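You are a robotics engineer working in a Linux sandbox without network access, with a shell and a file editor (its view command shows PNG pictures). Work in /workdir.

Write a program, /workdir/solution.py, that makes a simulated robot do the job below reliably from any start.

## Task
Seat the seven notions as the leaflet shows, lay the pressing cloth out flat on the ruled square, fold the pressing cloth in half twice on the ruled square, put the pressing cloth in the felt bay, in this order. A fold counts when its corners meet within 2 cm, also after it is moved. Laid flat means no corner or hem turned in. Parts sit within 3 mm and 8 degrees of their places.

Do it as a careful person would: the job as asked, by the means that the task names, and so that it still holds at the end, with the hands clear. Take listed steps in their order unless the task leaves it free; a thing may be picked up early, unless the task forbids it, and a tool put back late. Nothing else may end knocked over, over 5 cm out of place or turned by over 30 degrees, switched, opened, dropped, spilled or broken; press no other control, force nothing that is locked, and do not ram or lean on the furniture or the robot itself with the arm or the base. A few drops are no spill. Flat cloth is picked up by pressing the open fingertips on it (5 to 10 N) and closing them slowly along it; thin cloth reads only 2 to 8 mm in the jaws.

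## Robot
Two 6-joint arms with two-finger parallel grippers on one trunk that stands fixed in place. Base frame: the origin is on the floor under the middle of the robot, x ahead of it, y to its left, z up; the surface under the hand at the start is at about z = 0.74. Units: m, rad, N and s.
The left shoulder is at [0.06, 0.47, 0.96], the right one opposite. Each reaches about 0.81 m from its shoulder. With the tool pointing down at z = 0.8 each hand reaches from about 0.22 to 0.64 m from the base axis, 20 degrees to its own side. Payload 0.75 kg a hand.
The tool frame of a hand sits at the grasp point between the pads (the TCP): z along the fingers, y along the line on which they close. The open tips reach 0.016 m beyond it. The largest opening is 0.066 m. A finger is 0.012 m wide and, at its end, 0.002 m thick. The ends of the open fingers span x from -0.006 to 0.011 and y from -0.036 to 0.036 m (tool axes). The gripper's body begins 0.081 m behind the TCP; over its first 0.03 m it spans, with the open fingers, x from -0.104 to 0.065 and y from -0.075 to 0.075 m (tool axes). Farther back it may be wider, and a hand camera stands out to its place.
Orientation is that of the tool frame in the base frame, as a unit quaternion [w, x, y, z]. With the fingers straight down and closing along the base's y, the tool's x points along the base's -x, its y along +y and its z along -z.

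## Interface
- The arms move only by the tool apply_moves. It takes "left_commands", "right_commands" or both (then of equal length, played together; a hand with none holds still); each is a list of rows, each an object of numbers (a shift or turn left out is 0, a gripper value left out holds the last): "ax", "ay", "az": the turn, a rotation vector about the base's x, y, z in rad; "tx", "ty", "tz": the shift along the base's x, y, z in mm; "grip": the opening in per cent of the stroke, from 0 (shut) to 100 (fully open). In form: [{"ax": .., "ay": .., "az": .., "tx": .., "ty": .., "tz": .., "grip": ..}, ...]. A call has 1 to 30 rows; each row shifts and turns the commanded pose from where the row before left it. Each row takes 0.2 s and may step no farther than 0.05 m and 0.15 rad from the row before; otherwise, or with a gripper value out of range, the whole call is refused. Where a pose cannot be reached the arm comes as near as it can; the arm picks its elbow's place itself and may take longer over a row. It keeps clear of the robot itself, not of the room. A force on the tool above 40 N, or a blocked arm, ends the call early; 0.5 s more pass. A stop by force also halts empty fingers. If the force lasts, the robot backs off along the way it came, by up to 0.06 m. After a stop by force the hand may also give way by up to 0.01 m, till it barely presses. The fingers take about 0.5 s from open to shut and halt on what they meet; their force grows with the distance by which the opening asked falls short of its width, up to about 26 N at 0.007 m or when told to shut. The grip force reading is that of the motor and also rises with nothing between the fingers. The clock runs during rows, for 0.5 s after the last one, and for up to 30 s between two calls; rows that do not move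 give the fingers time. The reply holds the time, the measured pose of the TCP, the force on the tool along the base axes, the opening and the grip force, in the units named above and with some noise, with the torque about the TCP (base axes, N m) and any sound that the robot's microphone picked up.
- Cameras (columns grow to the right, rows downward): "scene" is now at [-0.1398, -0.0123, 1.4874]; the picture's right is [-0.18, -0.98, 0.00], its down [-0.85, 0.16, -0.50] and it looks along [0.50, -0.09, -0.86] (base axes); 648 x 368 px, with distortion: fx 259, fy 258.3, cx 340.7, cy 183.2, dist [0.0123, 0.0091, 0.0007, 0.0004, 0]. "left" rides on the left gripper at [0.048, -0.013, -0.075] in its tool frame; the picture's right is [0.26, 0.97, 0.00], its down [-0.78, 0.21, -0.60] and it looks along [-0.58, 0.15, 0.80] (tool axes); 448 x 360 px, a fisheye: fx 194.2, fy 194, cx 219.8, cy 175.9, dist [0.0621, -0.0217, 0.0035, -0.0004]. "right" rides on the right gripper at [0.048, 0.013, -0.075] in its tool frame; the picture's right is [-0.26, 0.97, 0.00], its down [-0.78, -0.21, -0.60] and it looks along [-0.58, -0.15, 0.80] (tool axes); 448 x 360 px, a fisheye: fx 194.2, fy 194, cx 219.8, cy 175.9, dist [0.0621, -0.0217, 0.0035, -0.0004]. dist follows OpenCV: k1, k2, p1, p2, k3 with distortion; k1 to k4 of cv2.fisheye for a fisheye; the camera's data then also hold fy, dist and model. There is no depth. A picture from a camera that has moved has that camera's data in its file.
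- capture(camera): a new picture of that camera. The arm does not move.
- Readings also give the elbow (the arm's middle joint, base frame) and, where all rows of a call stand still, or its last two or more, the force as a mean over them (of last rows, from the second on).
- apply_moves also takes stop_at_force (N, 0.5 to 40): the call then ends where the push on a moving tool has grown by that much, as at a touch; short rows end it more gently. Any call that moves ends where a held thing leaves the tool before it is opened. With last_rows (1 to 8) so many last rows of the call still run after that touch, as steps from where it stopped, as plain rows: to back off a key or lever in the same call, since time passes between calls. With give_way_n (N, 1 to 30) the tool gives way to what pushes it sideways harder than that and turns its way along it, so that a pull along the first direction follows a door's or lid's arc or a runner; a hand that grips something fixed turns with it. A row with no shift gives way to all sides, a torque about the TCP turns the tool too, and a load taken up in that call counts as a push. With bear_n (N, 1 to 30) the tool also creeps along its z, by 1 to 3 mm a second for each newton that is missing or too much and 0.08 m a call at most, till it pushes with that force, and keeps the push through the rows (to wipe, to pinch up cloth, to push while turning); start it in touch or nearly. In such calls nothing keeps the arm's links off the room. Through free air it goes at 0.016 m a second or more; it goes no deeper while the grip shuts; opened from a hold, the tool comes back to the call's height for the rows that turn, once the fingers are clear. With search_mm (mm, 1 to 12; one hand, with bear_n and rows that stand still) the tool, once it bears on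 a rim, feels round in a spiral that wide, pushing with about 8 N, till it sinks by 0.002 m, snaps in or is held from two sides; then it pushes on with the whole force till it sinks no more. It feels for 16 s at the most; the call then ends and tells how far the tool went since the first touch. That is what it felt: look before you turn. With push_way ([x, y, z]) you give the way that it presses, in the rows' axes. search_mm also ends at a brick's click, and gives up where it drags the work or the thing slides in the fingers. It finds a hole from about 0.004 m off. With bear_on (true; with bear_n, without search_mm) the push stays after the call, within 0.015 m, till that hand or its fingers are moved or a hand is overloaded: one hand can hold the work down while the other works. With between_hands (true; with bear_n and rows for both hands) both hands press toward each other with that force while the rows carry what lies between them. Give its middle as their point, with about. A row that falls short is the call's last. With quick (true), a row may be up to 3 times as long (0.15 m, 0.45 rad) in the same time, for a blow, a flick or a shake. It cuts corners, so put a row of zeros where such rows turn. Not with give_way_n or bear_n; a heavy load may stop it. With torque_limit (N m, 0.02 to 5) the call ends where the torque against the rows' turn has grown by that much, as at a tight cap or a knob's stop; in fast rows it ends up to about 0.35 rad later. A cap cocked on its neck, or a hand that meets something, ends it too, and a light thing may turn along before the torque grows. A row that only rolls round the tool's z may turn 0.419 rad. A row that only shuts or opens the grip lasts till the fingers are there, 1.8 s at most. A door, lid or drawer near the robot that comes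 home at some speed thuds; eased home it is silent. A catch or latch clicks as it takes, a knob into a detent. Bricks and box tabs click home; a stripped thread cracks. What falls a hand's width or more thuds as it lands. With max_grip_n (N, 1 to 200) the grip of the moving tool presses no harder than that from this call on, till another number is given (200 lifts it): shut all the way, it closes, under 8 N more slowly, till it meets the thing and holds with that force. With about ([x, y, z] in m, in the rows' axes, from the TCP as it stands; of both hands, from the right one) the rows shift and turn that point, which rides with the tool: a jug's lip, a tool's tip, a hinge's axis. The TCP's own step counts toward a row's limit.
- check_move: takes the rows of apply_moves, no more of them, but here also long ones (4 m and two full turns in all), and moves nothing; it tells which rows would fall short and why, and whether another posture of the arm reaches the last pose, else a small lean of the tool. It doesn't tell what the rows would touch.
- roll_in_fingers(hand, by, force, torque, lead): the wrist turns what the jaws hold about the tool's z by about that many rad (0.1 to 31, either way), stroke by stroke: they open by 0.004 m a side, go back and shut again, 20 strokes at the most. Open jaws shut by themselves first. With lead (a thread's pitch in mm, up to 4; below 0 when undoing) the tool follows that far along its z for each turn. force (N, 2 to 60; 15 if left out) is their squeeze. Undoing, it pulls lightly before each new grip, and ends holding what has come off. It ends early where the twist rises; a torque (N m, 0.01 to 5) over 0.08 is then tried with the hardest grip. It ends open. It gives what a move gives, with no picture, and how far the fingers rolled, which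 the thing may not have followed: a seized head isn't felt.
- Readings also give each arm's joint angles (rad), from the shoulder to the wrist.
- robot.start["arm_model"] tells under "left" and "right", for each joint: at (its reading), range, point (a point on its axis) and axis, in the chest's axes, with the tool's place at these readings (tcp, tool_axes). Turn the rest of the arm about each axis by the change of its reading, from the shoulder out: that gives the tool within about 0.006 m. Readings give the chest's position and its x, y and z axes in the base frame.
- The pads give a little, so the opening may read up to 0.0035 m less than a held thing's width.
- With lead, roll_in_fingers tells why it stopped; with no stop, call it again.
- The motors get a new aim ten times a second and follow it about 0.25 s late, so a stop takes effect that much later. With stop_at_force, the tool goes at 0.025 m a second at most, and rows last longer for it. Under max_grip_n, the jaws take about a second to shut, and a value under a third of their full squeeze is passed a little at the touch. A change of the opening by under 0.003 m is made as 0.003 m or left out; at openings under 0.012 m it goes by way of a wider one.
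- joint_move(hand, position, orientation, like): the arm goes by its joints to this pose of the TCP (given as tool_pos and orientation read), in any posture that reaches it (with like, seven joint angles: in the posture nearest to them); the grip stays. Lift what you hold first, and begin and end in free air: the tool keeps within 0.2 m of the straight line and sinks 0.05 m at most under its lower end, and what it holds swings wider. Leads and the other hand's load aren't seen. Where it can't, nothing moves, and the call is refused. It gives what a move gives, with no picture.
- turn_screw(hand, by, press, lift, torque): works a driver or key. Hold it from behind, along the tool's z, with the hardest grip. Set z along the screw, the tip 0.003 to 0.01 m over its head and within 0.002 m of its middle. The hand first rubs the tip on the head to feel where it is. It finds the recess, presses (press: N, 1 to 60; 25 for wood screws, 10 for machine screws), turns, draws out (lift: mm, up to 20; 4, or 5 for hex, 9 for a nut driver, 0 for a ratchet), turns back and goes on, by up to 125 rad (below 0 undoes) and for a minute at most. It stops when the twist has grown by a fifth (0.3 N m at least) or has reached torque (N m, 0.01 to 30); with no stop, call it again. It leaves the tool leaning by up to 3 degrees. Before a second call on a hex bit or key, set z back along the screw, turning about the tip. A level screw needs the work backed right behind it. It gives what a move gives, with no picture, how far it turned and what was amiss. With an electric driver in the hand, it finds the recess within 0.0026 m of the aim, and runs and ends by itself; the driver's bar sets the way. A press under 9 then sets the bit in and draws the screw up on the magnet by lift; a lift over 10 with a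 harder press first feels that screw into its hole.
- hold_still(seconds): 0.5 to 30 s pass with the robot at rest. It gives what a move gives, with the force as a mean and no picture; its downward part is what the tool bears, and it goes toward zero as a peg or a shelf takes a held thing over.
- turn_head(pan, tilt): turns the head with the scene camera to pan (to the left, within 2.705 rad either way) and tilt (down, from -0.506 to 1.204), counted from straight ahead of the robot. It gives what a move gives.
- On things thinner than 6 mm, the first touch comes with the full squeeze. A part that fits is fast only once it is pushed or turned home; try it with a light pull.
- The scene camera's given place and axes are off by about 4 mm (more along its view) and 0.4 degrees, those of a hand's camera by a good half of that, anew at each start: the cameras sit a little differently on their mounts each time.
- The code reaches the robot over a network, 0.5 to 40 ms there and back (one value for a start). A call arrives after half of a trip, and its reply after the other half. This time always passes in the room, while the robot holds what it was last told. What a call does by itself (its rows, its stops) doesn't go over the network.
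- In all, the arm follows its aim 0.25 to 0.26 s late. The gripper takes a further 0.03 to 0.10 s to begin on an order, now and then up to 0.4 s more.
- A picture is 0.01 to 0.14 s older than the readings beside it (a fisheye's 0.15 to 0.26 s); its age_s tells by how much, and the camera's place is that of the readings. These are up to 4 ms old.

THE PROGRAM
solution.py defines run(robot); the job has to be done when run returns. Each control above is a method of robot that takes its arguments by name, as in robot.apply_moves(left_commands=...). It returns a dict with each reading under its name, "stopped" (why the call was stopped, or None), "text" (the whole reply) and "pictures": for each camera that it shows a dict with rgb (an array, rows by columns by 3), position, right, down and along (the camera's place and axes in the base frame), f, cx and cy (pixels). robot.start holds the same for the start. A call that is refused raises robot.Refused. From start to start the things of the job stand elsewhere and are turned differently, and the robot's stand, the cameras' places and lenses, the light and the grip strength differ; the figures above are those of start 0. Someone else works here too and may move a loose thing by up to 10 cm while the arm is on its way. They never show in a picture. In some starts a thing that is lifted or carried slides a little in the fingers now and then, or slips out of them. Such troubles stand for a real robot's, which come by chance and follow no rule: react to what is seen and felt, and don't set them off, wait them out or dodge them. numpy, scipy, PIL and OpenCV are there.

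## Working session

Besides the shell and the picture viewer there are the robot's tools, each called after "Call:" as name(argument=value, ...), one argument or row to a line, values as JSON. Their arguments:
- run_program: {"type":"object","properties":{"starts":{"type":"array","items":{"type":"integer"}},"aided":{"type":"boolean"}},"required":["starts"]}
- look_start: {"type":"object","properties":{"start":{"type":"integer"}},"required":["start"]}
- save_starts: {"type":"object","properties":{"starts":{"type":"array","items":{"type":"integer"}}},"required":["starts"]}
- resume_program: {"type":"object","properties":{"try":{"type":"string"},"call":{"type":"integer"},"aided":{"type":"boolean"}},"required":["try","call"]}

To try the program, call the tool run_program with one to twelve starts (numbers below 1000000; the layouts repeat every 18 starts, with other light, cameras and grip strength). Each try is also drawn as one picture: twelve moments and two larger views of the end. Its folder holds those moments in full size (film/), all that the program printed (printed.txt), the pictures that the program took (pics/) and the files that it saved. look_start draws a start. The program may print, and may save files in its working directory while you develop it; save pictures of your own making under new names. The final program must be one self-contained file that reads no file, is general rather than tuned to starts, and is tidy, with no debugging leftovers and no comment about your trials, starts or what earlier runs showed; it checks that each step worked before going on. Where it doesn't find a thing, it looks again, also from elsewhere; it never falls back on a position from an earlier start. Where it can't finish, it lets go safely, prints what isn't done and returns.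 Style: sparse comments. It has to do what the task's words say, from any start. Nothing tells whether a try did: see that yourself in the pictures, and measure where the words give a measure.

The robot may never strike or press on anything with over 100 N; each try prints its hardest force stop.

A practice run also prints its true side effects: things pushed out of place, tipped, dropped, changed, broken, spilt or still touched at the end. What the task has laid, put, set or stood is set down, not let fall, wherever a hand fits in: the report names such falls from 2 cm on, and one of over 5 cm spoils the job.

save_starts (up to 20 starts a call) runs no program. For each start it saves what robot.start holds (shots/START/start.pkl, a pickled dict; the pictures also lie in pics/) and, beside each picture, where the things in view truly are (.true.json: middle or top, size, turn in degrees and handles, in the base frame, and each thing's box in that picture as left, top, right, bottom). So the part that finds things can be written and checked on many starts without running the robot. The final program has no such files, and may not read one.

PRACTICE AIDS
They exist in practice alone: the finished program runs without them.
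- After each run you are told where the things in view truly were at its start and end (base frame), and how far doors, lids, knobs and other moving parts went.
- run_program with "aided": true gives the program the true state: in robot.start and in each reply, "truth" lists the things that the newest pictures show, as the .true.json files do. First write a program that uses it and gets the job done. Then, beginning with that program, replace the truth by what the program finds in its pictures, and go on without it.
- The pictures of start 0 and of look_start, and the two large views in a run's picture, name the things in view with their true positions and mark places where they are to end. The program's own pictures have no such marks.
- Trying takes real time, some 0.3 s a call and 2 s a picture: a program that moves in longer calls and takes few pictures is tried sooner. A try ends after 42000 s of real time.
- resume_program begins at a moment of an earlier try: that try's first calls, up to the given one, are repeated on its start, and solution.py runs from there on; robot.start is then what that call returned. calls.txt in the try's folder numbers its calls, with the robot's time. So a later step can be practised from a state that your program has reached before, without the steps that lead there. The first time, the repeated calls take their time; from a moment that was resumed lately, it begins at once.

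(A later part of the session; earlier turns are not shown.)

```bash
cd /workdir && cat src/h_fold.py
```

```text
TWO_LAYERS = 0.0005


def apart(poses, width=0.0):
    a, b = poses.values()
    return min(clearance(a, width, hand_solids(b)), clearance(b, width, hand_solids(a)))


class Crease:
    """Pinches up both ends of the middle line, lets the halves hang together and lays them down trailing."""

    WIDTH = 0.042
    DROP = 0.138

    def __init__(self, rig, left, right):
        self.rig = rig
        self.along = unit(at_height(right - left, 0))
        self.ahead = np.cross(UP, self.along)
        self.ends = {rig.left: at_height(left, TABLE), rig.right: at_height(right, TABLE)}
        self.finish = (rig.mat([max(0.285 - rig.mat.p[0], -0.125), 0, 0]) - (left + right) / 2) @ self.ahead
        self.start = (rig.mat([0.155, 0, 0]) - (left + right) / 2) @ self.ahead
        for least in np.arange(0.1, 0.7, 0.03):
            self.poses = {arm: self.astride(arm, least) for arm in rig.arms}
            if apart(self.poses, OPENING) > 0.02:
                break

    def astride(self, arm, least):
        inward = arm.side * self.along
        poses = [touching(self.ends[arm] + 0.016 * inward, bearing(inward), lean) for lean in np.arange(least, 0.72, 0.03)]
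        return next((pose for pose in poses if arm.reaches(pose, REACH)), poses[-1])

    def at(self, x, z, back=0.0):
        poses = {}
        for arm, pose in self.poses.items():
            tip = pose([0, 0, TIP]) + self.ahead * x + UP * z - arm.side * self.along * 0.002
            yaw, lean = yaw_and_lean(pose.R)
            for more in np.arange(0, 0.5, 0.02):
                R = tool_axes(yaw, lean + (more * heading(arm.outward(tip)) + back * self.ahead)[:2])
                poses[arm] = Pose(tip - R @ [0, 0, TIP], R)
                if arm.reaches(poses[arm]):
                    break
        return poses

    def carry(self, *stations):
        poses = [self.at(*station) for station in stations]
        return self.rig.move({arm: [station[arm] for station in poses] for arm in self.poses}, 0.012)

    def take(self):
        gather(self.rig, self.poses, self.WIDTH, 8.0)
        return self.carry((0, 0.03)) and all(map(holds_cloth, self.poses))

    def lay(self):
        rig, drop = self.rig, self.DROP
        if not self.carry((0, drop + 0.02), (self.start, drop + 0.025, 0.38)):
            return False
        rig.pause(1.0)
        path = [(0.0, drop + 0.007), (0.4, drop - 0.011), (0.55, drop - 0.027), (0.71, 0.6 * drop), (0.86, 0.33 * drop),
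                (0.96, 0.018), (1.0, 0.012)]
        done = self.carry(*[(self.start + (self.finish - self.start) * t, z, np.interp(t, [0.5, 1], [0.38, 0.2])) for t, z in path])
        rig.let_go(rig.arms, 0.03, 5)
        rig.move({arm: [arm.pose.shifted(UP * z - self.ahead * 0.012) for z in (0.04, 0.1)] for arm in rig.arms}, 0.015)
        return done


def first_fold(rig, whole):
    corners = whole.sheet()
    crease = Crease(rig, (corners[0].p + corners[3].p) / 2, (corners[1].p + corners[2].p) / 2)
    hover(rig, crease.poses)
    ends = []
    for arm, guess in crease.ends.items():
        close, inward = close_map(rig, arm), arm.side * crease.along
        cloth = close if close.view.sure and close.hem_near(guess, inward) is not None else whole
        hem = cloth.hem_near(guess, inward)
        if hem is None:
            return False
        ends.append(cloth.band_edge(hem, inward, whole.blue_side(crease.ahead)))
    crease = Crease(rig, *ends)
    rig.folded_side = -crease.ahead
    return crease.take() and crease.lay()


def turn_strip(rig, cloth):
    """Turns the once folded cloth a quarter turn under two fingertips, so that its fold lies on the left."""
    corners = cloth.sheet()
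    goal = rig.mat([max(0.412 - rig.mat.p[0], -0.015), 0.04 + rig.cloth_y, 0])
    centre = middle_of(corners)
    angle = wrap(bearing(rig.mat.R[:, 0]) - bearing(corners[0].p + corners[3].p - corners[1].p - corners[2].p))
    paths = {}
    for arm, corner, middle in zip(rig.arms, corners, (0.6, 0.2)):
        spot = at_height(corner.p + np.array([0.04, 0.035]) @ corner.hems[::-arm.side], TABLE)
        paths[arm] = [fingertip(arm, centre + (goal - centre) * min(1, 1.6 * t)
                                + turn(UP * angle * t) @ (spot - centre) * (1 + 0.02 * min(1, 4 * t)),
                                arm.outward(spot) + angle * (t - middle)) for t in np.linspace(0, 1, 28)]
    rig.folded_side = rig.mat.R[:, 1]
    return draw_along(rig, paths)


def pinch_edge(rig, spots, bite, shut, lean, load, thickness):
    """Closes on hems from outside while the finger on the cloth stays put, which keeps the layers together.

    spots gives each hand its point on the hem, the direction into the cloth and its yaw. The hand tilts by the
    thickness of the layers, so that the outer finger skims the mat, and less if that finger sticks.
    """
    def at(arm, width):
        p, inward, yaw = spots[arm]
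        p = at_height(p, TABLE + thickness / 2) + inward * (bite + 0.004 * (1 - width / OPENING) - width / 2)
        tilt = turn(np.cross(inward, UP) * thickness / max(width, 0.02))
        return Pose(p - tilt @ p, tilt) * touching(p, yaw, lean)

    poses = {arm: at(arm, OPENING) for arm in spots}
    hover(rig, poses)
    for arm in spots:
        look_on_mat(rig, arm)
    if not press(rig, poses, dict.fromkeys(spots, OPENING), load):
        return False
    for _ in range(4):
        width = max(arm.width for arm in spots)
        widths = np.linspace(width, shut, int(abs(width - shut) / 0.004) + 2)[1:]
        if rig.play({arm: [at(arm, width) for width in widths] for arm in spots}, dict.fromkeys(spots, widths), load, stop_at_force=20):
            return True
        thickness -= 0.001
    return False


def look_down(rig, p, ahead, height=0.001):
    """The cloth round p as the right camera shows it from above."""
    rig.make_way(rig.right)
    spot = at_height(p, TABLE + 0.06) - ahead * np.clip(p[0] - 0.46, 0, 0.06)
    hover(rig, {rig.right: fingertip(rig.right, spot, bearing(ahead))})
    return close_map(rig, rig.right, height)


def loose_corner(rig, p, inward, height=0.001):
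    """Where the corners on the strip's right side lie, seen from close by; inward runs along the strip."""
    ahead = inward * np.sign(inward @ rig.mat.R[:, 0])
    cloth, left = look_down(rig, p, ahead, height), np.cross(UP, ahead)
    for way, along in ((left, 0.025 * inward), (inward, 0.016 * left)):
        hem = cloth.hem_near(p + along, way, 0.011)
        p = p if hem is None else hem - along
    return at_height(p, TABLE)


class SideGrip:
    """Hands that point in from their own sides and take cloth by its faces, with one finger under it."""

    LEANS = {"left": 1.0, "right": 1.08}
    SHUT_LEAN = 0.82

    def __init__(self, rig, arms, ahead):
        self.rig, self.ahead = rig, ahead
        self.inward = {arm: arm.side * np.cross(ahead, UP) for arm in arms}

    def leaning(self, arm, tip, lean, width=0.0, page=0.0, swing=0.0):
        """The pose with the lower fingertip at tip, rolled over by the angle page and swung ahead."""
        R = turn(UP * arm.side * swing) @ tool_axes(bearing(self.ahead) + arm.side * page, lean * self.inward[arm][:2])
        return Pose(tip + R[:, 1] * np.sign(R[2, 1]) * width / 2 - R @ [0, 0, TIP], R)

    def under(self, edges, depth, z, width=OPENING):
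        return {arm: self.leaning(arm, edges[arm] + depth * way + UP * z,
                                  np.interp(width, [0.01, OPENING], [self.SHUT_LEAN, self.LEANS[arm.name]]), width)
                for arm, way in self.inward.items()}

    def scoop(self, edges, entry):
        rig, widths = self.rig, np.linspace(OPENING, 0, 15)[1:]
        rig.move(self.under(edges, -0.016, 0.009), 0.02)
        rig.settle(self.under(edges, -0.01, entry[0][1] + 0.0005), 0.001)
        for depth, z in entry:
            rig.move(self.under(edges, depth, z), 0.003)
        rig.settle(self.under(edges, depth, z), 0.003)
        poses = [self.under(edges, depth, z + (OPENING - width) * 0.1, width) for width in widths]
        rig.play({arm: [pose[arm] for pose in poses] for arm in edges}, dict.fromkeys(edges, widths))
        rig.grip(dict.fromkeys(edges, 0.0))

    def give_up(self):
        self.rig.let_go(self.inward, 0.016, 2)
        self.rig.move({arm: [arm.pose.shifted(UP * z - way * out) for out, z in ((0.035, 0.004), (0.04, 0.07))]
                       for arm, way in self.inward.items()}, 0.008)


class Page(SideGrip):
    """Takes the near end of the strip from both sides and turns it onto the far end."""

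    FROM_END = 0.017
    ENTRY = [(0.003, 0.003), (0.009, 0.003), (0.009, 0.008), (0.018, 0.0035)]
    ARCH = 0.024

    def raise_end(self, near):
        """Arches the end, which then stays clear of the mat."""
        rig = self.rig
        spots = {arm: (near[arm] + 0.014 * way, self.ahead, bearing(way)) for arm, way in self.inward.items()}
        pinch_edge(rig, spots, 0.057, self.ARCH, 0.55, 4.0, TWO_LAYERS)
        rig.move({arm: arm.pose.shifted(UP * 0.004) for arm in rig.arms}, 0.004)
        rig.let_go(rig.arms, self.ARCH + 0.02, 2)
        lift(rig, *rig.arms)

    def take(self, near):
        edges = {arm: p + (0.014 + self.FROM_END) * self.ahead for arm, p in near.items()}
        hover(self.rig, self.under(edges, -0.02, 0))
        for arm, way in self.inward.items():
            tip = close_map(self.rig, arm).outermost(edges[arm] - self.FROM_END * self.ahead, unit(2 * self.ahead + way), 0.04)
            if tip is None:
                return False
            edges[arm] = at_height(tip - 0.003 * way, TABLE) + self.FROM_END * self.ahead
        self.scoop(edges, self.ENTRY)
        return True

    def is_held(self):
        """Whether the left hand has the fold and the right one two flat layers, neither fewer nor a bunch."""
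        return 0.0016 < self.rig.left.width < 0.012 and 0.0016 < self.rig.right.width < 0.004

    def landing(self, before, near, far):
        """Draws the strip taut, which tells where it is held, and gives the points at which the fingertips must land."""
        rig, ahead = self.rig, self.ahead
        pulled, ends = {}, {}
        for arm, way in self.inward.items():
            tip = at_height(tip_of(arm), TABLE + 0.009)
            pulled[arm] = self.leaning(arm, tip - ahead * min((tip - near[arm]) @ ahead - 0.008, tip[0] - 0.27), self.SHUT_LEAN)
        rig.move(pulled, 0.004)
        rig.pause()
        after = ClothMap(rig.scene(), rig.mat, free=rig.free)
        for arm, way in self.inward.items():
            tip, shift = at_height(tip_of(arm), TABLE), after.shift_since(before, far[arm] + 0.03 * (way - ahead))
            hem = after.hem_near(tip + 0.06 * ahead - 0.015 * way, way)
            depth = 0.015 if hem is None else np.clip((tip - hem) @ way - 0.004, 0.01, 0.02)
            overhang = np.clip(CLOTH - 0.002 - (far[arm] + shift - tip) @ ahead, 0.008, 0.035)
            ends[arm] = far[arm] + shift + depth * way - ahead * (overhang - 0.004)
        return ends

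    def arc(self, arm, end, swing, roll):
        start, pages = at_height(tip_of(arm), TABLE) + 0.002 * self.inward[arm], np.linspace(0, np.pi, 50)[1:]
        return [self.leaning(arm, start + (end - start) * t + UP * (0.012 * (1 - t) + 0.088 * np.sin(page)),
                             self.SHUT_LEAN + 0.13 * t + 0.3 * np.sin(page), 0, roll * page / np.pi, swing * t ** 2)
                for page, t in zip(pages, (1 - np.cos(pages)) / 2)]

    def turn_onto(self, ends):
        rig, paths, releases = self.rig, {}, {}
        widths = np.linspace(0, 0.016, 4)[1:]
        excess = length(ends[rig.left] - ends[rig.right]) - length(tip_of(rig.left) - tip_of(rig.right)) + 0.004
        for arm, share, height in zip(rig.arms, (0.85, 0.15), (0.018, 0.013)):
            end = ends[arm] + share * max(excess, 0) * self.inward[arm] + UP * height
            swing = next((swing for swing in np.arange(0, 0.8, 0.05)
                          if arm.reaches(self.leaning(arm, end, 0.95, 0, np.pi, swing), REACH)), 0.8)
            q = arm.q
            for pose in self.arc(arm, end, swing, np.pi)[::4]:
                q = arm.solve(pose, q)
            roll = np.pi - max(0, abs(q[-1]) + 0.12 - arm.limits[-1, 1])
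            paths[arm] = self.arc(arm, end, swing, roll)
            releases[arm] = [self.leaning(arm, end, 0.95, width, roll, swing) for width in widths]
        done = rig.play(paths) and all(map(holds_cloth, rig.arms))
        rig.settle({arm: path[-1] for arm, path in paths.items()}, 0.002, 2)
        rig.play(releases, dict.fromkeys(rig.arms, widths))
        rig.let_go(rig.arms, widths[-1], 1)
        rig.move({arm: [path[-1].shifted(shift) for shift in (0.03 * back + UP * 0.003, 0.04 * back + UP * 0.08)]
                  for arm, path in releases.items() for back in [-unit(at_height(arm.pose.R[:, 2], 0))]}, 0.008)
        rig.play({arm: [arm.true(arm.q * [1, 1, 1, 1, 1, 1 - t]) for t in np.linspace(0, 0.8, 18)] for arm in rig.arms})
        return done


def second_fold(rig, cloth):
    corners = cloth.sheet()
    ahead, too_near = lengthwise(corners), 0.262 - min(corner.p[0] for corner in corners)
    if too_near > 0.014:
        return slide_folded(rig, middle_of(corners) + 0.04 * ahead, middle_of(corners) + (0.05 + too_near) * ahead)
    page = Page(rig, rig.arms, ahead)
    far = {rig.left: at_height(corners[3].p, TABLE), rig.right: loose_corner(rig, corners[2].p, -ahead)}
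    near = {rig.left: at_height(corners[0].p, TABLE), rig.right: loose_corner(rig, corners[1].p, ahead)}
    page.raise_end(near)
    if not page.take(near):
        return False
    ends = page.landing(cloth, near, far)
    if page.is_held():
        rig.folded_side = -ahead
        return page.turn_onto(ends)
    page.give_up()
    return False


def draw_taut(rig, cloth):
    """Holds the folded cloth down at its closed corner and strokes the layers toward the loose one."""
    def at(arm, p):
        R = tool_axes(0.0, [0.15, -0.55 * arm.side])
        return Pose(at_height(p, TABLE + 0.004) - R @ [0, 0, TIP], R)

    closed, loose = (corner.p for corner in cloth.sheet()[::2])
    way, done = unit(loose - closed), True
    starts = {rig.left: at(rig.left, closed + 0.03 * way), rig.right: at(rig.right, loose - 0.06 * way)}
    hover(rig, starts, 0.0)
    for arm, load in zip(rig.arms, (7.0, 2.0)):
        done = done and press(rig, {arm: starts[arm]}, {arm: 0.0}, load)
    if done:
        rig.play({rig.right: [at(rig.right, loose - d * way) for d in np.arange(0.056, 0.018, -0.004)]}, loads=2.0)
    lift(rig, *rig.arms)


def slide_folded(rig, start, end, angle=0.0):
    """Slides folded cloth under the right hand's open fingers and then turns it."""
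    def at(p, yaw):
        poses = [touching(at_height(p, TABLE + 0.002), yaw, lean) for lean in np.arange(0, 0.75, 0.01)]
        return next((pose for pose in poses if arm.reaches(pose, REACH - 0.008)), poses[-1])

    arm = rig.right
    yaw, end = arm.outward(start), at_height(end, TABLE + 0.002)
    path = [at(p, yaw) for p in np.linspace(start, end, int(length(end - start) / 0.007) + 2)]
    path += [touching(end, yaw + angle * t, 0) for t in np.linspace(0, 1, int(abs(angle) / 0.08) + 1)[1:]]
    hover(rig, {arm: path[0]})
    done = press(rig, {arm: path[0]}, {arm: OPENING}) and rig.play({arm: path}, loads=6.0)
    lift(rig, arm)
    return done
```

```bash
cd /workdir && cat t62.py; cat dev.py | head -60; cat devhook.py; cat x.sh lg.sh
```

```text
from dev import *
V=views('194_start62'); print([(v.call,v.tag[:1]+v.tag[-12:]) for v in V if 'find_notions' in v.tag and v.call<350])
W=[v for v in V if v.call>355][:9]; ims=[]; N=the_notions(); n=N[4]
for v in W:
    v.clear=in_clear(v); p=at_height(tpos(v,'round tape measure'),TABLE+0.004); ims.append(label(zoom(v,p+UP*0.01,0.05,180)[0],f'{v.call} {v.sure}'))
    f=n.fit(v,v.clear,Pose(p,np.eye(3)),[0.003,0.003,0.002,0,0,0],[8,5,3,2]); print(v.call,round(f.share,2),round(f.shown,2),(1e3*(f.pose.p-p)).round(), sample(v.rgb,v.project(p+[0.012,0,0.022])).round(), sample(v.rgb,v.project(p+[-0.025,0,0.012])).round())
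plan=Plan((0.18,0.6),(-0.1,0.44),0.0015,TABLE+0.003)
for k in 2,4,9: print([(round(r,2),q.p) for r,q in sightings(n,W[:k],plan,30)][:3])
show('a',montage(ims,9,1.0))
import glob, pickle, json, sys
def source(parts=None):
    return "\n\n".join(open(f).read() for f in sorted(glob.glob('/workdir/src/*.py')) if parts is None or f.split('/')[-1][0] in parts)
exec(compile(source(),'merged','exec'))
open('/workdir/view/merged.py','w').write(source())
from mont import montage
np.set_printoptions(precision=4,suppress=True,linewidth=170)
def loadpic(f):
    p=json.load(open(f[:-4]+'.json')); p['rgb']=cv2.imread(f)[:,:,::-1].copy(); return p
def show(f,rgb): cv2.imwrite('/workdir/view/'+f+'.png',np.ascontiguousarray(np.clip(rgb,0,255).astype(np.uint8)[:,:,::-1]))
def truth(s):
    t={}
    for c in ['scene','left','right']:
        for th in json.load(open(f'/workdir/shots/{s}/pics/000_{c}.true.json'))['things']: t[th['name']]=th
    return t
def shot(s): return pickle.load(open(f'/workdir/shots/{s}/start.pkl','rb'))
def qR(q): return Rotation.from_quat([q[1],q[2],q[3],q[0]]).as_matrix()
def big(rgb,S): return cv2.resize(np.clip(rgb,0,255).astype(np.uint8),None,fx=S,fy=S,interpolation=cv2.INTER_CUBIC)
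def dots(im,uv,S,col=(255,0,0),r=1):
    for u in np.reshape(uv,(-1,2)):
        if np.all(abs(u)<5000): cv2.circle(im,tuple((((u+0.5)*S-0.5)*16).astype(int)),int(r*16),col,-1,cv2.LINE_AA,4)
def views(run):
    L,S=pickle.load(open((glob.glob(f'/workdir/runs/{run}/log.pkl')+glob.glob(f'/workdir/runs/{run}*/log.pkl'))[0],'rb')); out=[]
    for d in L:
        v=View.__new__(View); v.opening=OPENING; v.rgb=cv2.imdecode(np.frombuffer(d['jpg'],np.uint8),1).astype(np.float32)/d.get('scale',1); v.pose=Pose(d['p'],d['R'])
        for k in d:
            if k not in ('p','R','jpg'): setattr(v,k,d[k])
        if 'mount' in d: v.mount=Pose(*d['mount'])
        v.mat=Pose(*d['mat']) if d.get('mat') else Pose(*S[max(S)]['mat']) if S else None
        out.append(v)
    return out
def topview(v,xs,ys,cell,z=TABLE): return Plan(xs,ys,cell,z).draw(v)[::-1,::-1].copy()
def label(im,t):
    im=np.ascontiguousarray(np.clip(im,0,255).astype(np.uint8)); cv2.putText(im,str(t),(3,14),0,0.45,(255,255,0),1); return im
def upright(v): return v.rgb[::-1,::-1] if v.fisheye else v.rgb
def zoom(v,c,half=0.04,n=240):
    z=unit(c-v.pose.p); x=unit(np.cross(z,UP)); y=np.cross(z,x)
    g=np.linspace(-half,half,n); pts=c+g[None,:,None]*x+g[:,None,None]*y
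    return np.clip(cv2.remap(v.rgb,v.project(pts).astype(np.float32),None,cv2.INTER_CUBIC),0,255).astype(np.uint8), pts
def tpos(v,n,key='centre'): return np.array(v.truth[n][key])+v.mat.p-v.truth['ruled square']['top']
NAMES=['blue cotton reel','red cotton reel','black cotton reel','tailors thimble','round tape measure','little pincushion','chalk pen']
import pickle, traceback, time
np.set_printoptions(precision=4,suppress=True,linewidth=170)
LOG=[]; RIG=None
_init=Rig.__init__
def _spy_init(s,r):
    global RIG
    _init(s,r); RIG=s
Rig.__init__=_spy_init
class Spy:
    def __init__(s,r): s.r=r; s.start=r.start; s.Refused=r.Refused; s.n=0; s.truth={}; s.note(r.start); s.clock=0
    def note(s,rep):
        for t in rep.get('truth',None) or []: s.truth[t['name']]=t
    def __getattr__(s,k):
        f=getattr(s.r,k)
        def g(**kw):
            rep=f(**kw); s.n+=1; s.note(rep); s.clock=rep.get('clock',s.clock)
            if k!='check_move' and (rep['stopped'] or 'out of reach' in rep['text']):
                print('   [call',s.n,'stop]',rep['stopped'],[l[:150] for l in rep['text'].split('\n') if 'out of reach' in l])
            if 'sound' in rep['text'] or 'heard' in rep['text']: print('   [call',s.n,']',[l[:150] for l in rep['text'].split('\n') if 'sound' in l or 'heard' in l])
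            return rep
        return g
def keep(tag,view,**extra):
    v=copy.copy(view); d=dict(tag=tag,scale=0.85,mat=None if RIG is None or RIG.mat is None else (RIG.mat.p,RIG.mat.R),call=SPY.n,jpg=cv2.imencode('.png',np.clip(v.rgb*0.85,0,255).round().astype(np.uint8))[1].tobytes(),p=v.pose.p,R=v.pose.R,focal=v.focal,centre=v.centre,dist=v.dist,fisheye=v.fisheye,truth=copy.deepcopy(SPY.truth),**extra)
    if hasattr(v,'mount'): d['mount']=(v.mount.p,v.mount.R); d['opening']=v.opening
    LOG.append(d)
def state(rig):
    return dict(clock=SPY.clock,room=(float(rig.cloth_y),tuple(map(float,rig.free))),tray=rig.tray and (rig.tray.p.tolist(),rig.tray.R.tolist()),mat=(rig.mat.p.tolist(),rig.mat.R.tolist()),fix=(rig.scene_fix.p.tolist(),rig.scene_fix.R.tolist()),gains={k:v.tolist() for k,v in rig.gains.items()},arms=[(a.errors.tolist(),a.doubt.tolist(),a.mount_error.tolist()) for a in rig.arms])
def restore(rig,s):
    rig.mat=Pose(*s['mat']); rig.scene_fix=Pose(*s['fix']); rig.gains.update({k:np.array(v) for k,v in s.get('gains',{}).items()})
    for a,(e,d,m) in zip(rig.arms,s['arms']): a.errors=np.array(e); a.doubt=np.array(d); a.mount_error=np.array(m); a.pose=a.true(a.q)
    global NOTIONS
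    NOTIONS=[]
    if s.get('tray'):
        rig.tray=Pose(*s['tray']); NOTIONS=the_notions()
        for n in NOTIONS: n.seated=True; n.pose=rig.tray*Pose(n.seat,np.eye(3))
        if 'room' in s: rig.cloth_y,rig.free=s['room']; rig.fixtures=tray_solids(rig.tray,NOTIONS)+[Solid(rig.mat,[-0.22,rig.free[1]+0.008,0],[0.05,0.5,0.013])]
        else: make_room(rig,NOTIONS)
STATES={}
def mark(rig,tag):
    STATES[SPY.n]=state(rig); print('== call',SPY.n,'t',SPY.clock,tag)
BRIEF=[]
def devrun(robot,body):
    global SPY
    import io, contextlib
    SPY=Spy(robot); out=io.StringIO()
    with contextlib.redirect_stdout(out):
        try: body(SPY)
        except Failed as e: print(traceback.format_exc()[-1500:]); BRIEF.append('FAILED '+str(e))
        except Exception: print(traceback.format_exc()[-2500:]); BRIEF.append(traceback.format_exc()[-700:])
    pickle.dump((LOG,STATES),open('log.pkl','wb')); open('log.txt','w').write(out.getvalue())
    print('\n'.join(BRIEF) if BRIEF else out.getvalue())
#!/bin/bash
cd /workdir; cat common.py $1 > e.py; python3 build.py e.py $2
#!/bin/bash
# lg.sh RUN START FROM-REGEX LINES
awk "/$3/{p=1} p" /workdir/runs/$1_start$2/log.txt | grep -v "not (\|release_cloth\|put_down" | head -${4:-40} | sed 's/, /,/g; s/  */ /g; s/the force on the tool changed.*/force/; s/array//; s/== call//' | cut -c1-${5:-170}
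```

```bash
cd /workdir && cat src/d_cloth_sight.py; ls t_*.py t[0-9]*.py | tr '\n' ' '
```

```text
CLOTH = 0.3
CHECK = CLOTH / 8
BAND = 0.0165
UNMATCHED = 1.1


def tints(rgb):
    """How green and how blue each pixel is, whatever its brightness."""
    r, g, b = np.moveaxis(rgb, -1, 0)
    level = (r + g + b) / 3 + 10
    return (g - (r + b) / 2) / level, (b - r) / level


def soft_step(x, width):
    return 0.5 + 0.5 * np.tanh(x / width)


def stripes(u, width):
    """1 on the gingham's blue bands; u runs from a hem that begins with a white one."""
    return soft_step(BAND / 2 - np.abs(wrap(u + BAND / 2, CHECK)), width)


def find_checks(view, mat):
    """Where the cloth's blue checks lie, on the ruled square or off it."""
    plan = Plan(mat.p[0] + np.array([-0.25, 0.3]), mat.p[1] + np.array([-0.56, 0.7]), 0.003, TABLE + 0.008)
    rgb = plan.draw(view, blur(view.rgb, 0.6))
    blue, level = tints(rgb)[1].astype(np.float32), rgb.mean(-1)
    blue = np.where(level > 0.4 * np.median(level), np.maximum(blue, 0), 0).astype(np.float32)
    checks = (cv2.morphologyEx(blue, cv2.MORPH_TOPHAT, disc(6)) > 0.17) & (blue > 0.22)
    checks &= cv2.dilate(level, disc(5)) > 1.1 * np.median(level)
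    count, parts = cv2.connectedComponents(cv2.dilate(checks.astype(np.uint8), disc(6)))
    spots = cv2.connectedComponents(checks.astype(np.uint8))[1]
    votes = [0] + [len(np.unique(spots[checks & (parts == i)])) for i in range(1, count)]
    return plan.points[checks & (parts == np.argmax(votes))] if max(votes) >= 6 else None


def pink_tray_edge(view, mat):
    """How far left of the middle of the ruled square the notions tray begins."""
    plan = Plan(mat.p[0] + np.array([-0.17, 0.02]), mat.p[1] + np.array([0.12, 0.27]), 0.002, TABLE + 0.01)
    green, blue = tints(plan.draw(view, blur(view.rgb, 0.8)))
    pink = cv2.morphologyEx((green / 2 + 0.75 * blue < -0.06).astype(np.uint8), cv2.MORPH_OPEN, disc(4)) > 0
    return min(mat.local(plan.points[pink])[:, 1], default=0.27) - 0.003


class Corner:
    """Where two hems meet; blue tells for each whether it begins with a blue band."""

    def __init__(self, p, hems, blue=(0, 0), misfit=0.0):
        self.p, self.hems, self.blue, self.misfit = p, hems, blue, misfit
        self.inward = unit(unit(hems).sum(0))
        self.tip, self.missing = p, 0.0

    @property
    def short(self):
        return (self.tip - self.p) @ self.inward

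    @property
    def folds_diagonally(self):
        return sum(self.blue) != 1

    def next_to(self, other):
        return max(self.misfit, other.misfit) < UNMATCHED and (sum(self.blue) + sum(other.blue)) % 2 == 1


class ClothMap:
    """The cloth on the ruled square, seen from above; free is the span of y that the trays leave uncovered."""

    def __init__(self, view, mat, cell=0.0015, height=0.001, free=(-1, 1)):
        self.view, self.mat = view, mat
        self.plan = plan = Plan(mat.p[0] + np.array([-0.24, 0.24]), mat.p[1] + np.array([-0.25, 0.25]), cell, TABLE + height)
        rgb = plan.draw(view, blur(view.rgb, 0.5))
        green, blue = tints(rgb)
        level = rgb.mean(-1)
        local = mat.local(plan.points)
        self.on_mat = (np.abs(local[..., :2]) < MAT / 2 - 0.003).all(-1) & (free[0] < local[..., 1]) & (local[..., 1] < free[1])
        bare = self.on_mat & (green > 0.11) & (level > 50)
        bright, tint = (np.median(level[bare]), np.median(green[bare])) if bare.sum() > 100 else (150, 0.16)
        self.seen = cv2.erode((level > np.where(blue > 0.35, 0.22, 0.42) * bright).astype(np.uint8), disc(2)) > 0
        unruled = cv2.morphologyEx(np.where(self.seen, green, 0).astype(np.float32), cv2.MORPH_CLOSE, disc(2))
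        self.cover = np.clip((0.75 - unruled / tint) / 0.55, 0, 1)
        self.blue = np.clip(blue * self.cover, -0.1, 1).astype(np.float32)
        checks = (self.blue > 0.25) & self.seen & (self.cover > 0.5)
        beyond = cv2.dilate(checks.astype(np.uint8), disc(int(0.02 / cell))) > 0
        mask = np.where(self.on_mat, self.cover > 0.5, beyond) & self.seen
        count, parts = cv2.connectedComponents(cv2.morphologyEx(mask.astype(np.uint8), cv2.MORPH_OPEN, disc(2)))
        votes = np.bincount(parts[checks & self.on_mat], minlength=count) * (np.arange(count) > 0)
        self.mask = ndimage.binary_fill_holes((votes > 0.15 * votes.max())[parts])
        self.area = self.mask.sum() * cell ** 2
        self.layers = np.dstack([self.cover, self.blue, self.seen, self.seen & self.on_mat]).astype(np.float32)
        rim = self.mask & ~ndimage.binary_erosion(self.mask)
        self.rim = plan.points[rim & ndimage.binary_erosion(self.seen & self.on_mat, iterations=2)]
        self.enclosed = len(self.rim) / max(rim.sum(), 1)

    def sheet(self):
        """The four corners of spread or folded cloth: near left, near right, far right, far left."""
        if self.area < 0.012:
            return None
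        box = cv2.boxPoints(cv2.minAreaRect((1e3 * self.plan.points[self.mask][:, :2]).astype(np.float32))) / 1e3
        box = np.c_[box, np.full(4, self.plan.z)]
        box = box[np.argsort([(bearing(self.mat.R.T @ (p - box.mean(0))) - np.pi / 2) % (2 * np.pi) for p in box])]
        guesses = [Corner(p, unit([box[(i + 1) % 4] - p, box[i - 1] - p]), misfit=np.inf) for i, p in enumerate(box)]
        return [self.square_corner(guess) or self.measured(guess) or guess for guess in guesses]

    def dent(self, corners):
        """How far the outline strays inside the straight sides between these corners."""
        sides = np.float32([1e3 * corner.p[:2] for corner in corners])
        return max(cv2.pointPolygonTest(sides, tuple(1e3 * p[:2]), True) for p in self.rim) / 1e3

    def square_corner(self, guess, start=0.035):
        """Where the hems near a guessed corner would meet, and the tip that the cloth has there."""
        p, hems = guess.p, unit(guess.hems)
        for band in (0.04, 0.02, 0.012):
            along = np.linalg.solve(hems[:, :2].T, (self.rim - p)[:, :2].T)
            lines = []
            for u, v in (along, along[::-1]):
                near = (u > start) & (u < start + 0.08) & (np.abs(v) < band) & (v < u - 0.01)
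                if near.sum() < 8 or np.ptp(u[near]) < 0.02:
                    return None
                slope = np.cov(u[near], v[near])[0, 1] / (np.var(u[near]) + 0.007 ** 2)
                lines.append((slope, v[near].mean() - slope * u[near].mean()))
            (a, b), (c, d) = lines
            p = p + np.linalg.solve([[1, -c], [-a, 1]], [d, b]) @ hems
            hems = unit(np.array([[1, a], [c, 1]]) @ hems)
        return self.measured(Corner(p, hems))

    def measured(self, corner):
        """The corner with the outline's outermost point near it and the area that the cloth leaves bare there."""
        near = self.rim[length(self.rim - corner.p) < 0.07]
        if len(near) < 6:
            return None
        depth = near @ corner.inward
        u, v = np.linalg.solve(corner.hems[:, :2].T, (self.plan.points[self.seen & ~self.mask] - corner.p)[:, :2].T)
        corner.tip = near[depth < depth.min() + 0.002].mean(0)
        corner.missing = ((u > 0) & (v > 0) & (u + v < 0.09)).sum() * self.plan.cell ** 2
        return corner

    def outermost(self, p, inward, within):
        near = self.plan.points[self.mask & (length(self.plan.points - p) < within)]
        return near[near @ inward < (near @ inward).min() + 0.0015].mean(0) if len(near) > 50 else None

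    def hem_near(self, p, inward, within=0.02):
        """The point of the outline that lies inward or outward of p."""
        u, v = ((self.rim - p) @ np.c_[np.cross(UP, inward), inward]).T
        near = (np.abs(u) < within) & (np.abs(v) < 0.03)
        return at_height(p + inward * np.median(v[near]), TABLE) if near.sum() > 10 else None

    def shift_since(self, earlier, p):
        """How far the cloth that lay round p on the earlier map has moved."""
        centre = self.plan.index(p)
        patch, field = (np.dstack([cv2.getRectSubPix(np.float32(layer * cloth.mask), (size, size), tuple(map(float, centre)))
                                   for layer in (cloth.cover, cloth.blue)]) for cloth, size in ((earlier, 55), (self, 99)))
        best = cv2.minMaxLoc(cv2.matchTemplate(field, patch, cv2.TM_SQDIFF))[2]
        return self.plan.point(centre + best - 22) - self.plan.point(centre)

    def blue_side(self, way):
        """This direction or its opposite, whichever leads to the hem that begins with a blue band."""
        border = self.mask & ~ndimage.binary_erosion(self.mask, disc(int(0.012 / self.plan.cell)))
        u = (self.plan.points[border] - self.plan.points[self.mask].mean(0)) @ way
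        return way * np.sign(self.blue[border][u > 0.11].mean() - self.blue[border][u < -0.11].mean())

    def band_edge(self, p, inward, blue_side):
        """The nearest point along the hem at which a blue band ends toward the blue side, as one does in its middle."""
        along = np.cross(UP, inward) * np.sign(np.cross(UP, inward) @ blue_side)
        u, v = lattice(np.arange(-CHECK, CHECK, 0.001), np.arange(0.002, 0.002 + CHECK, 0.002)).T
        _, blue, seen, _ = sample(self.layers, self.plan.index(p + np.outer(u, along) + np.outer(v, inward))).T
        waves = np.array([np.ones_like(u)] + [f(2 * np.pi * t / CHECK) for t in (u, v) for f in (np.cos, np.sin)])
        _, a, b, _, _ = np.linalg.lstsq((waves * seen).T, blue * seen, rcond=None)[0]
        return p + along * wrap(np.arctan2(b, a) * CHECK / (2 * np.pi) + BAND / 2, CHECK) * (np.hypot(a, b) > 0.04)

    def corners(self, near=None, within=np.inf):
        """The outline's points, those first that look most like the cloth's own corners."""
        found = []
        reach = int(0.02 / self.plan.cell)
        for outline in cv2.findContours(self.mask.astype(np.uint8), cv2.RETR_EXTERNAL, cv2.CHAIN_APPROX_NONE)[0]:
            points = self.plan.point(outline[:, 0])
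            a, b = (unit(unit(np.roll(points, k, 0) - points) + unit(np.roll(points, 2 * k, 0) - points)) for k in (reach, -reach))
            sharp = ndimage.gaussian_filter1d((a * b).sum(1), 2, mode="wrap")
            inside = sample(self.mask.astype(np.float32), self.plan.index(points + 0.008 * unit(a + b))) > 0.5
            for i in np.flatnonzero((sharp == ndimage.maximum_filter1d(sharp, reach, mode="wrap")) & (sharp > -0.75) & inside):
                if near is None or length(points[i] - near) < within:
                    found.append(self.match(points[i], unit(a[i] + b[i])))
                    found[-1].misfit += max(0.0, -0.3 - sharp[i])
        return sorted(found, key=lambda c: c.misfit + (0 if near is None else length(c.p - near)))

    def match(self, p, inward):
        """Fits the gingham's corner patterns to the outline's point p and keeps the best."""
        u, v = np.meshgrid(*[np.arange(-0.009, 0.056, 0.003)] * 2)
        weight = np.exp(-(np.maximum(u, 0) ** 2 + np.maximum(v, 0) ** 2) / (2 * 0.035 ** 2))
        soft = np.clip(1.0 * length(p - self.view.pose.p) / self.view.focal[0], 0.002, 0.004)
        wedge = soft_step(u, soft) * soft_step(v, soft)
        inner = weight * soft_step(u - 0.002, 0.001) * soft_step(v - 0.002, 0.001)
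        angles = bearing(inward) + np.array([np.pi / 4, -np.pi / 4])

        def frame(x):
            return p - 0.002 * inward + np.r_[x[:2] * 0.005, 0], heading(angles + 0.15 * x[2:4]) * (1 + 0.07 * x[4:, None])

        def misses(x, pattern):
            origin, hems = frame(x)
            cover, blue, seen, known = np.moveaxis(sample(self.layers, self.plan.index(
                origin + u[..., None] * hems[0] + v[..., None] * hems[1])), -1, 0)
            w = inner * seen + 1e-6
            blue, pattern = (z - np.average(z, weights=w) for z in (blue, pattern))
            blue, pattern = (z / np.sqrt((w * z * z).sum() + 1e-4) for z in (blue, pattern))
            outline = np.where(known > 0.5, cover - wedge, 0.25) * np.sqrt(weight / weight.sum()) * 5
            return np.r_[outline.ravel(), (1.3 * np.sqrt(w) * (blue - pattern)).ravel(), 0.1 * x]

        best = Corner(*frame(np.zeros(6)), misfit=UNMATCHED)
        for blue in itertools.product((0, 1), repeat=2):
            a, b = (stripes(z - BAND * k, soft) for z, k in zip((u, v), blue))
            x, cost = descend(lambda x: misses(x, a * b + 0.2 * (a + b)), np.zeros(6))
            if cost < best.misfit:
                best = Corner(*frame(x), blue, cost)
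        return best
t1.py t62.py t_arch.py t_c1.py t_cand.py t_cloth.py t_det.py t_det2.py t_det3.py t_diag.py t_drag.py t_enc.py t_finger.py t_fl.py t_flat.py t_flip.py t_hand.py t_hold.py t_hold2.py t_init.py t_land.py t_lim.py t_pin.py t_pink.py t_prof.py t_prof2.py t_prof3.py t_reach.py t_roll.py t_spot.py t_spot2.py t_tab.py t_tab2.py t_thim.py t_thim2.py t_tray.py t_tray2.py t_tray3.py t_z.py 
```

```bash
cd /workdir && python3 t62.py; cat t_det3.py; cat t_spot2.py; cat t_tab2.py; nproc
```

```text
[(36, 'Lfind_notions'), (39, 'Lfind_notions'), (42, 'Lfind_notions'), (46, 'Lfind_notions'), (49, 'Lfind_notions'), (54, 'Lfind_notions'), (57, 'Lfind_notions'), (61, 'Lfind_notions'), (65, 'Lfind_notions'), (71, 'Rfind_notions'), (74, 'Rfind_notions'), (78, 'Rfind_notions'), (82, 'Rfind_notions'), (86, 'Rfind_notions'), (90, 'Rfind_notions'), (93, 'Rfind_notions'), (96, 'Rfind_notions')]
358 0.48 1.0 [1. 1. 1.] [238. 255. 262.] [235. 200. 180.]
361 0.75 0.79 [1. 1. 2.] [238. 255. 236.] [238. 213. 204.]
364 0.32 1.0 [ 3.  6. -1.] [238. 255. 262.] [237. 222. 221.]
368 0.56 0.51 [ 2. -0.  0.] [74. 52. 40.] [238. 220. 196.]
371 0.45 1.0 [1. 0. 1.] [238. 255. 262.] [178. 119.  65.]
375 0.48 1.0 [ 2.  1. -0.] [237. 253. 256.] [238. 218. 209.]
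379 0.4 1.0 [ 1. -2.  4.] [238. 253. 256.] [237. 223. 223.]
383 0.57 1.0 [ 2.  0. -0.] [237. 255. 249.] [238. 222. 200.]
387 0.47 1.0 [ 1. -1.  4.] [238. 255. 262.] [238. 247. 250.]
[(np.float64(0.15), array([0.3873, 0.1874, 0.7446]))]
[]
[]
from dev import *
import glob,os
class R: pass
for r in sorted(glob.glob('runs/08[56]*'))+['runs/084_start0','runs/084_start7','runs/084_start11']:
    r=os.path.basename(r); V=[v for v in views(r) if v.fisheye]; cur=[]
    for v in V:
        if 'find_notions' in v.tag or 'clear_look<find_n' in v.tag: v.clear=in_clear(v); cur.append(v)
        elif cur: break
    rig=R(); rig.mat=v.mat; c=tpos(cur[0],'felt bay','top'); rig.tray=flat_pose(c[0]-0.065,c[1],0,TABLE+BOARD)
    plan=floor_plan(rig); row=[]
    for k in (3,len(cur)):
        N=the_notions(); identify(N,cur[:k],plan)
        row.append([None if n.pose is None else int(1e3*length((n.pose.p-tpos(cur[k-1],m))[:2])) for n,m in zip(N,NAMES)])
    n=N[6]
    print(r,len(cur),row,[(round(a,2),int(1e3*length((p.p-tpos(cur[-1],NAMES[6]))[:2]))) for a,p in sightings(n,cur,plan,8)])
from dev import *
import glob,os
N=the_notions(); rng=np.random.default_rng(0); res={n.name:([],[]) for n in N}
def rose(r,g,b): return (r+b-2*g)/(r+g+20)/0.2
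for r in sorted(glob.glob('runs/085*')):
    r=os.path.basename(r)
    for v in views(r):
        if v.tag.startswith('spot '):
            i=[n.name for n in N].index(v.tag[5:]); n=N[i]; v.clear=in_clear(v); p=tpos(v,NAMES[i])-UP*n.height/2
            if v.truth[NAMES[i]]['tilt']>5 or length(p-v.pose.p)>0.25: continue
            for k in range(2):
                q=p+(0.002*heading(rng.uniform(0,7)) if k==0 else rng.uniform(0.035,0.07)*heading(rng.uniform(0,7)))
                f=n.fit(v,v.clear,Pose(q,np.eye(3)),[0.003,0.003,0.001,0,0,0],[6,4,2,2])
                if f.shown<0.7: continue
                x,y,z=f.pose.p; plan=Plan((x-0.04,x+0.04),(y-0.04,y+0.04),0.001,z)
                out=[f.share]
                for cue in [n.cue]+([rose] if i==6 else []):
                    m=copy.copy(n); m.cue=cue; vv=copy.copy(v); vv.clear=np.ones_like(v.clear); a,s=m.response(vv,plan); out.append(a[38:43,38:43].max())
                res[n.name][k].append(out)
for k,(a,b) in res.items():
    a,b=np.array(a),np.array(b); print(k,len(a),'true min/5%/med',np.percentile(a,[0,5,50],0).T.round(2).tolist(),'false max/95%',np.percentile(b,[100,95],0).T.round(2).tolist())
from dev import *
ims=[]; N=the_notions()[4]
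for r in ['084_start0','084_start2','084_start7','084_start11']:
    for v in views(r):
        if not v.tag.startswith('spot tape') or not v.tag: continue
        c=tpos(v,'round tape measure'); d=v.pose.p-c
        if c[1]>0.05: continue
        N.pose=Pose(c-UP*0.011,np.eye(3)); v.clear=in_clear(v); s=spot(N,v); t=tab_bearing(v,s)
        P=Plan(c[0]+np.array([-.04,.04]),c[1]+np.array([-.04,.04]),0.0005,c[2]+0.003)
        im=np.clip(cv2.remap(v.rgb,v.project(P.points).astype(np.float32),None,cv2.INTER_CUBIC)[::-1,::-1],0,255).astype(np.uint8).copy()
        if t is not None: dots(im,np.array(im.shape[1::-1])-1-P.index(c+0.035*heading(t)),1,r=2.5)
        ims.append(label(im,f'{r[9:]} {v.call} {(d*1e3).round().astype(int)}'))
print(len(ims)); show('a',montage(ims[:30],9,1.0))
2
```

View /workdir/view/a.png

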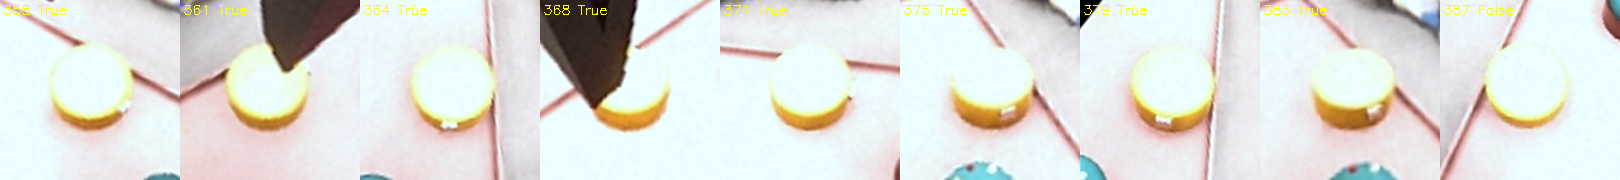

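```bash
cd /workdir && cat src/e_tray_sight.py | sed -n 1,126p; grep -n "class View" -A32 src/a_geometry.py
```

```text
BOARD = 0.008


class Turned:
    """A round shape, given by pairs of radius and height in mm."""

    def __init__(self, *profile, dark=False):
        self.dark, (self.radius, self.height) = dark, np.max(profile, 0) / 1e3
        self.points = np.concatenate([circle([0, 0, z], r, 48)[0] for r, z in profile]) / 1e3

    def outline(self, pose, eye, spacing=0.003):
        """Points and directions along its silhouette, which has the shape on its right."""
        points = pose(self.points)
        axis = unit(points.mean(0) - eye)
        across = unit(np.cross(axis, [0.6, 0.8, 0.1]))
        flat = (points - eye) @ np.c_[across, np.cross(axis, across)] * (length(points.mean(0) - eye) / ((points - eye) @ axis))[:, None]
        loop = cv2.convexHull((1e3 * flat).astype(np.float32), returnPoints=False)[:, 0]
        loop = np.r_[loop, loop[0]]
        marks = np.r_[0, np.cumsum(length(np.diff(flat[loop], axis=0)))]
        count = max(12, int(marks[-1] / spacing))
        places = np.interp((np.arange(count) + 0.5) / count * marks[-1], marks, np.arange(len(marks)))
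        a, b = points[loop[places.astype(int)]], points[loop[places.astype(int) + 1]]
        return a + (b - a) * (places % 1)[:, None], unit(b - a)


def in_clear(view, hidden=()):
    """The pixels that show neither the fingers nor these sets of points."""
    rows, columns = np.indices(view.rgb.shape[:2])
    clear = (np.hypot(columns - view.centre[0], rows - view.centre[1]) < (218 if view.fisheye else np.inf)).astype(np.uint8)
    hidden = list(hidden)
    if view.fisheye:
        hand = view.pose * view.mount.inverse()
        for side in (1, -1):
            slices = hand(finger_points(view.opening, side)).reshape(-1, 9, 3)
            hidden += list(np.concatenate([slices[:-1], slices[1:]], 1))
    for points in hidden:
        cv2.fillConvexPoly(clear, cv2.convexHull(view.project(points).round().astype(np.int32)), 0)
    return cv2.erode(clear, disc(2), borderValue=0).astype(np.float32)


def edges(view, clear, dark):
    """The response to steps in colour; at the points marked dark, only to those that are darker on the right."""
    image = np.log(view.rgb + 15)

    def response(uv):
        steps = rise(sample(image, uv))
        steps = np.where(np.reshape(dark, (-1, 1)), -steps[..., :2].mean(-1), length(steps))
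        return steps * (sample(clear, uv[:, uv.shape[1] // 2]) > 0.5)[:, None]

    return response


def fit_outline(view, curve, pivot, response, spread, spans, least):
    """The twist about the pivot that brings points with directions along them onto edges."""
    points, along = curve
    ends = np.stack([points, points + 1e-4 * along]) - pivot.p
    spread = np.array(spread)
    free = np.flatnonzero(spread)

    def moved(x):
        twist = np.zeros(6)
        twist[free] = x
        return Pose(pivot.p + pivot.R @ twist[:3], turn(pivot.R @ twist[3:]))

    fit = Fit(lambda x: view.project(moved(x)(ends)), response, spread[free], spans, least=least)
    fit.change = moved(fit.x) * Pose(-pivot.p, np.eye(3))
    return fit


TRAY_MARKS = [((-0.088, y), Turned((19, 0), (19, 0.2))) for y in (0.09, 0.03, -0.03)] + [
    ((-0.088, -0.09), Turned((6.2, 0), (6.2, 11))), ((-0.147, 0.08), Turned((27.8, 0), (27.8, 7))),
    ((-0.147, -0.005), Turned((24.1, 0), (24.1, 8))), ((-0.147, -0.085), Turned((12.9, 0), (12.9, 22.5)))]
TRAY_EDGE = np.array([[-0.052, 0.125, 0], [-0.18, 0.125, 0], [-0.18, -0.125, 0], [-0.052, -0.125, 0]])
TRAY_LINES = joined([segment(a, b, 20) for a, b in zip(TRAY_EDGE, TRAY_EDGE[1:])] + [circle([-0.147, -0.085, 0.022], 0.0088, 20)])
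BAY = np.array([0.065, 0.0, 0.0])
BAY_SIZE = np.array([0.216, 0.236])


def search_tray(view, clear):
    """The place where the wooden board and the felt bay fit the picture best."""
    plan = Plan((0.05, 0.9), (-0.85, 0.0), 0.003, TABLE + BOARD)
    r, g, b = np.moveaxis(plan.draw(view, blur(view.rgb, 0.6)), -1, 0)
    seen, level = plan.draw(view, clear), (r + g + b) / 3 + 10
    wood = (soft_step((np.minimum(r, 1.15 * g) - b) / level - 0.15, 0.05) * (r > 0.97 * g) * (1.6 * g > r) - 0.5) * seen
    felt = (soft_step((g - r) / level - 0.3, 0.05) * (g > b) - 0.5) * seen
    stencil = Plan((-0.24, 0.241), (-0.24, 0.241), plan.cell, 0)
    best = (0, None)
    for yaw in np.radians(np.arange(-30, 31, 2)):
        local = flat_pose(0, 0, yaw, 0).local(stencil.points)
        board = (np.abs(local[..., :2] - [-0.115, 0]) - [0.065, 0.125]).max(-1)
        board = np.where(board < 0, 1, -1.0 * (board < 0.03) * (local[..., 0] < -0.05))
        for centre, shape in TRAY_MARKS[:3]:
            board[length(local[..., :2] - centre) < shape.radius] = -2
        bay = (np.abs((local - BAY)[..., :2]) - BAY_SIZE / 2).max(-1)
        bay = np.where(bay < 0, 0.3, -0.3 * (bay < 0.03))
        rating = sum(cv2.filter2D(a.astype(np.float32), -1, k.astype(np.float32), borderType=0) for a, k in ((wood, board), (felt, bay)))
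        _, top, _, place = cv2.minMaxLoc(rating)
        if top > best[0]:
            best = (top, flat_pose(*plan.point(place)[:2], yaw, plan.z))
    return best[1]


def fit_tray(view, clear, tray, spans):
    """The tray's pose as this camera has it, if its seats and edges match."""
    response = edges(view, clear, True)
    curve = joined([shape.outline(tray * flat_pose(*centre, 0, 0), view.pose.p) for centre, shape in TRAY_MARKS]
                   + [(tray(TRAY_LINES[0]), TRAY_LINES[1] @ tray.R.T)])
    fit = fit_outline(view, curve, tray * flat_pose(-0.11, 0, 0, 0), response, [0.01, 0.01, 0.003, 0.01, 0.01, 0.05], spans, 0.05)
    fit.pose = fit.change * tray
    shown = (sample(clear, view.project(fit.change(curve[0]))) > 0.5).sum()
    fit.near = (np.abs(fit.miss) < 0.6 + 0.0009 * view.focal[0] / length(curve[0] - view.pose.p)).sum()
    fit.sure, fit.shown = fit.near > max(40, 0.5 * shown), shown
    return fit


def see_tray(view, tray, hidden=()):
    """Looks for the tray where it was, then anywhere; None if it is not seen."""
    clear = in_clear(view, hidden)
    fit = None if tray is None else fit_tray(view, clear, tray, [5, 3, 2, 2])
    if fit is None or not fit.sure:
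        guess = search_tray(view, clear)
        if guess is None:
            return None
        fits = [fit_tray(view, clear, guess.shifted(shift), [8, 5, 3, 2]) for shift in lattice(*[[-0.006, 0, 0.006]] * 2, [0])]
        fit = fit_tray(view, clear, max(fits, key=lambda fit: fit.near).pose, [2, 2])
    return fit.pose if fit.sure else None
106:class View:
107-    """One picture with its lens and the camera's pose."""
108-
109-    def __init__(self, picture, gains=1.0):
110-        self.rgb = (np.asarray(picture["rgb"])[..., :3] * gains).astype(np.float32)
111-        u, _, v = np.linalg.svd(np.array([picture["right"], picture["down"], picture["along"]], float).T)
112-        self.pose = Pose(picture["position"], u @ v)
113-        self.focal = np.array([picture["f"], picture["fy"]], float)
114-        self.centre = np.array([picture["cx"], picture["cy"]], float)
115-        self.dist = np.array(picture["dist"], float)
116-        self.fisheye = picture["model"] == "fisheye"
117-
118-    def placed(self, pose):
119-        view = copy.copy(self)
120-        view.pose = pose
121-        return view
122-
123-    def pixel(self, q):
124-        x, y, z, k = q[..., 0], q[..., 1], q[..., 2], self.dist
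125-        if self.fisheye:
126-            r = np.hypot(x, y) + 1e-12
127-            t = np.arctan2(r, z)
128-            s = t * t
129-            d = t * (1 + s * (k[0] + s * (k[1] + s * (k[2] + s * k[3])))) / r
130-            u, v = x * d, y * d
131-        else:
132-            z = np.maximum(z, 0.02)
133-            x, y = x / z, y / z
134-            s = x * x + y * y
135-            d = 1 + s * (k[0] + s * (k[1] + s * k[4]))
136-            u = x * d + 2 * k[2] * x * y + k[3] * (s + 2 * x * x)
137-            v = y * d + k[2] * (s + 2 * y * y) + 2 * k[3] * x * y
138-        return np.stack([u, v], -1) * self.focal + self.centre
```

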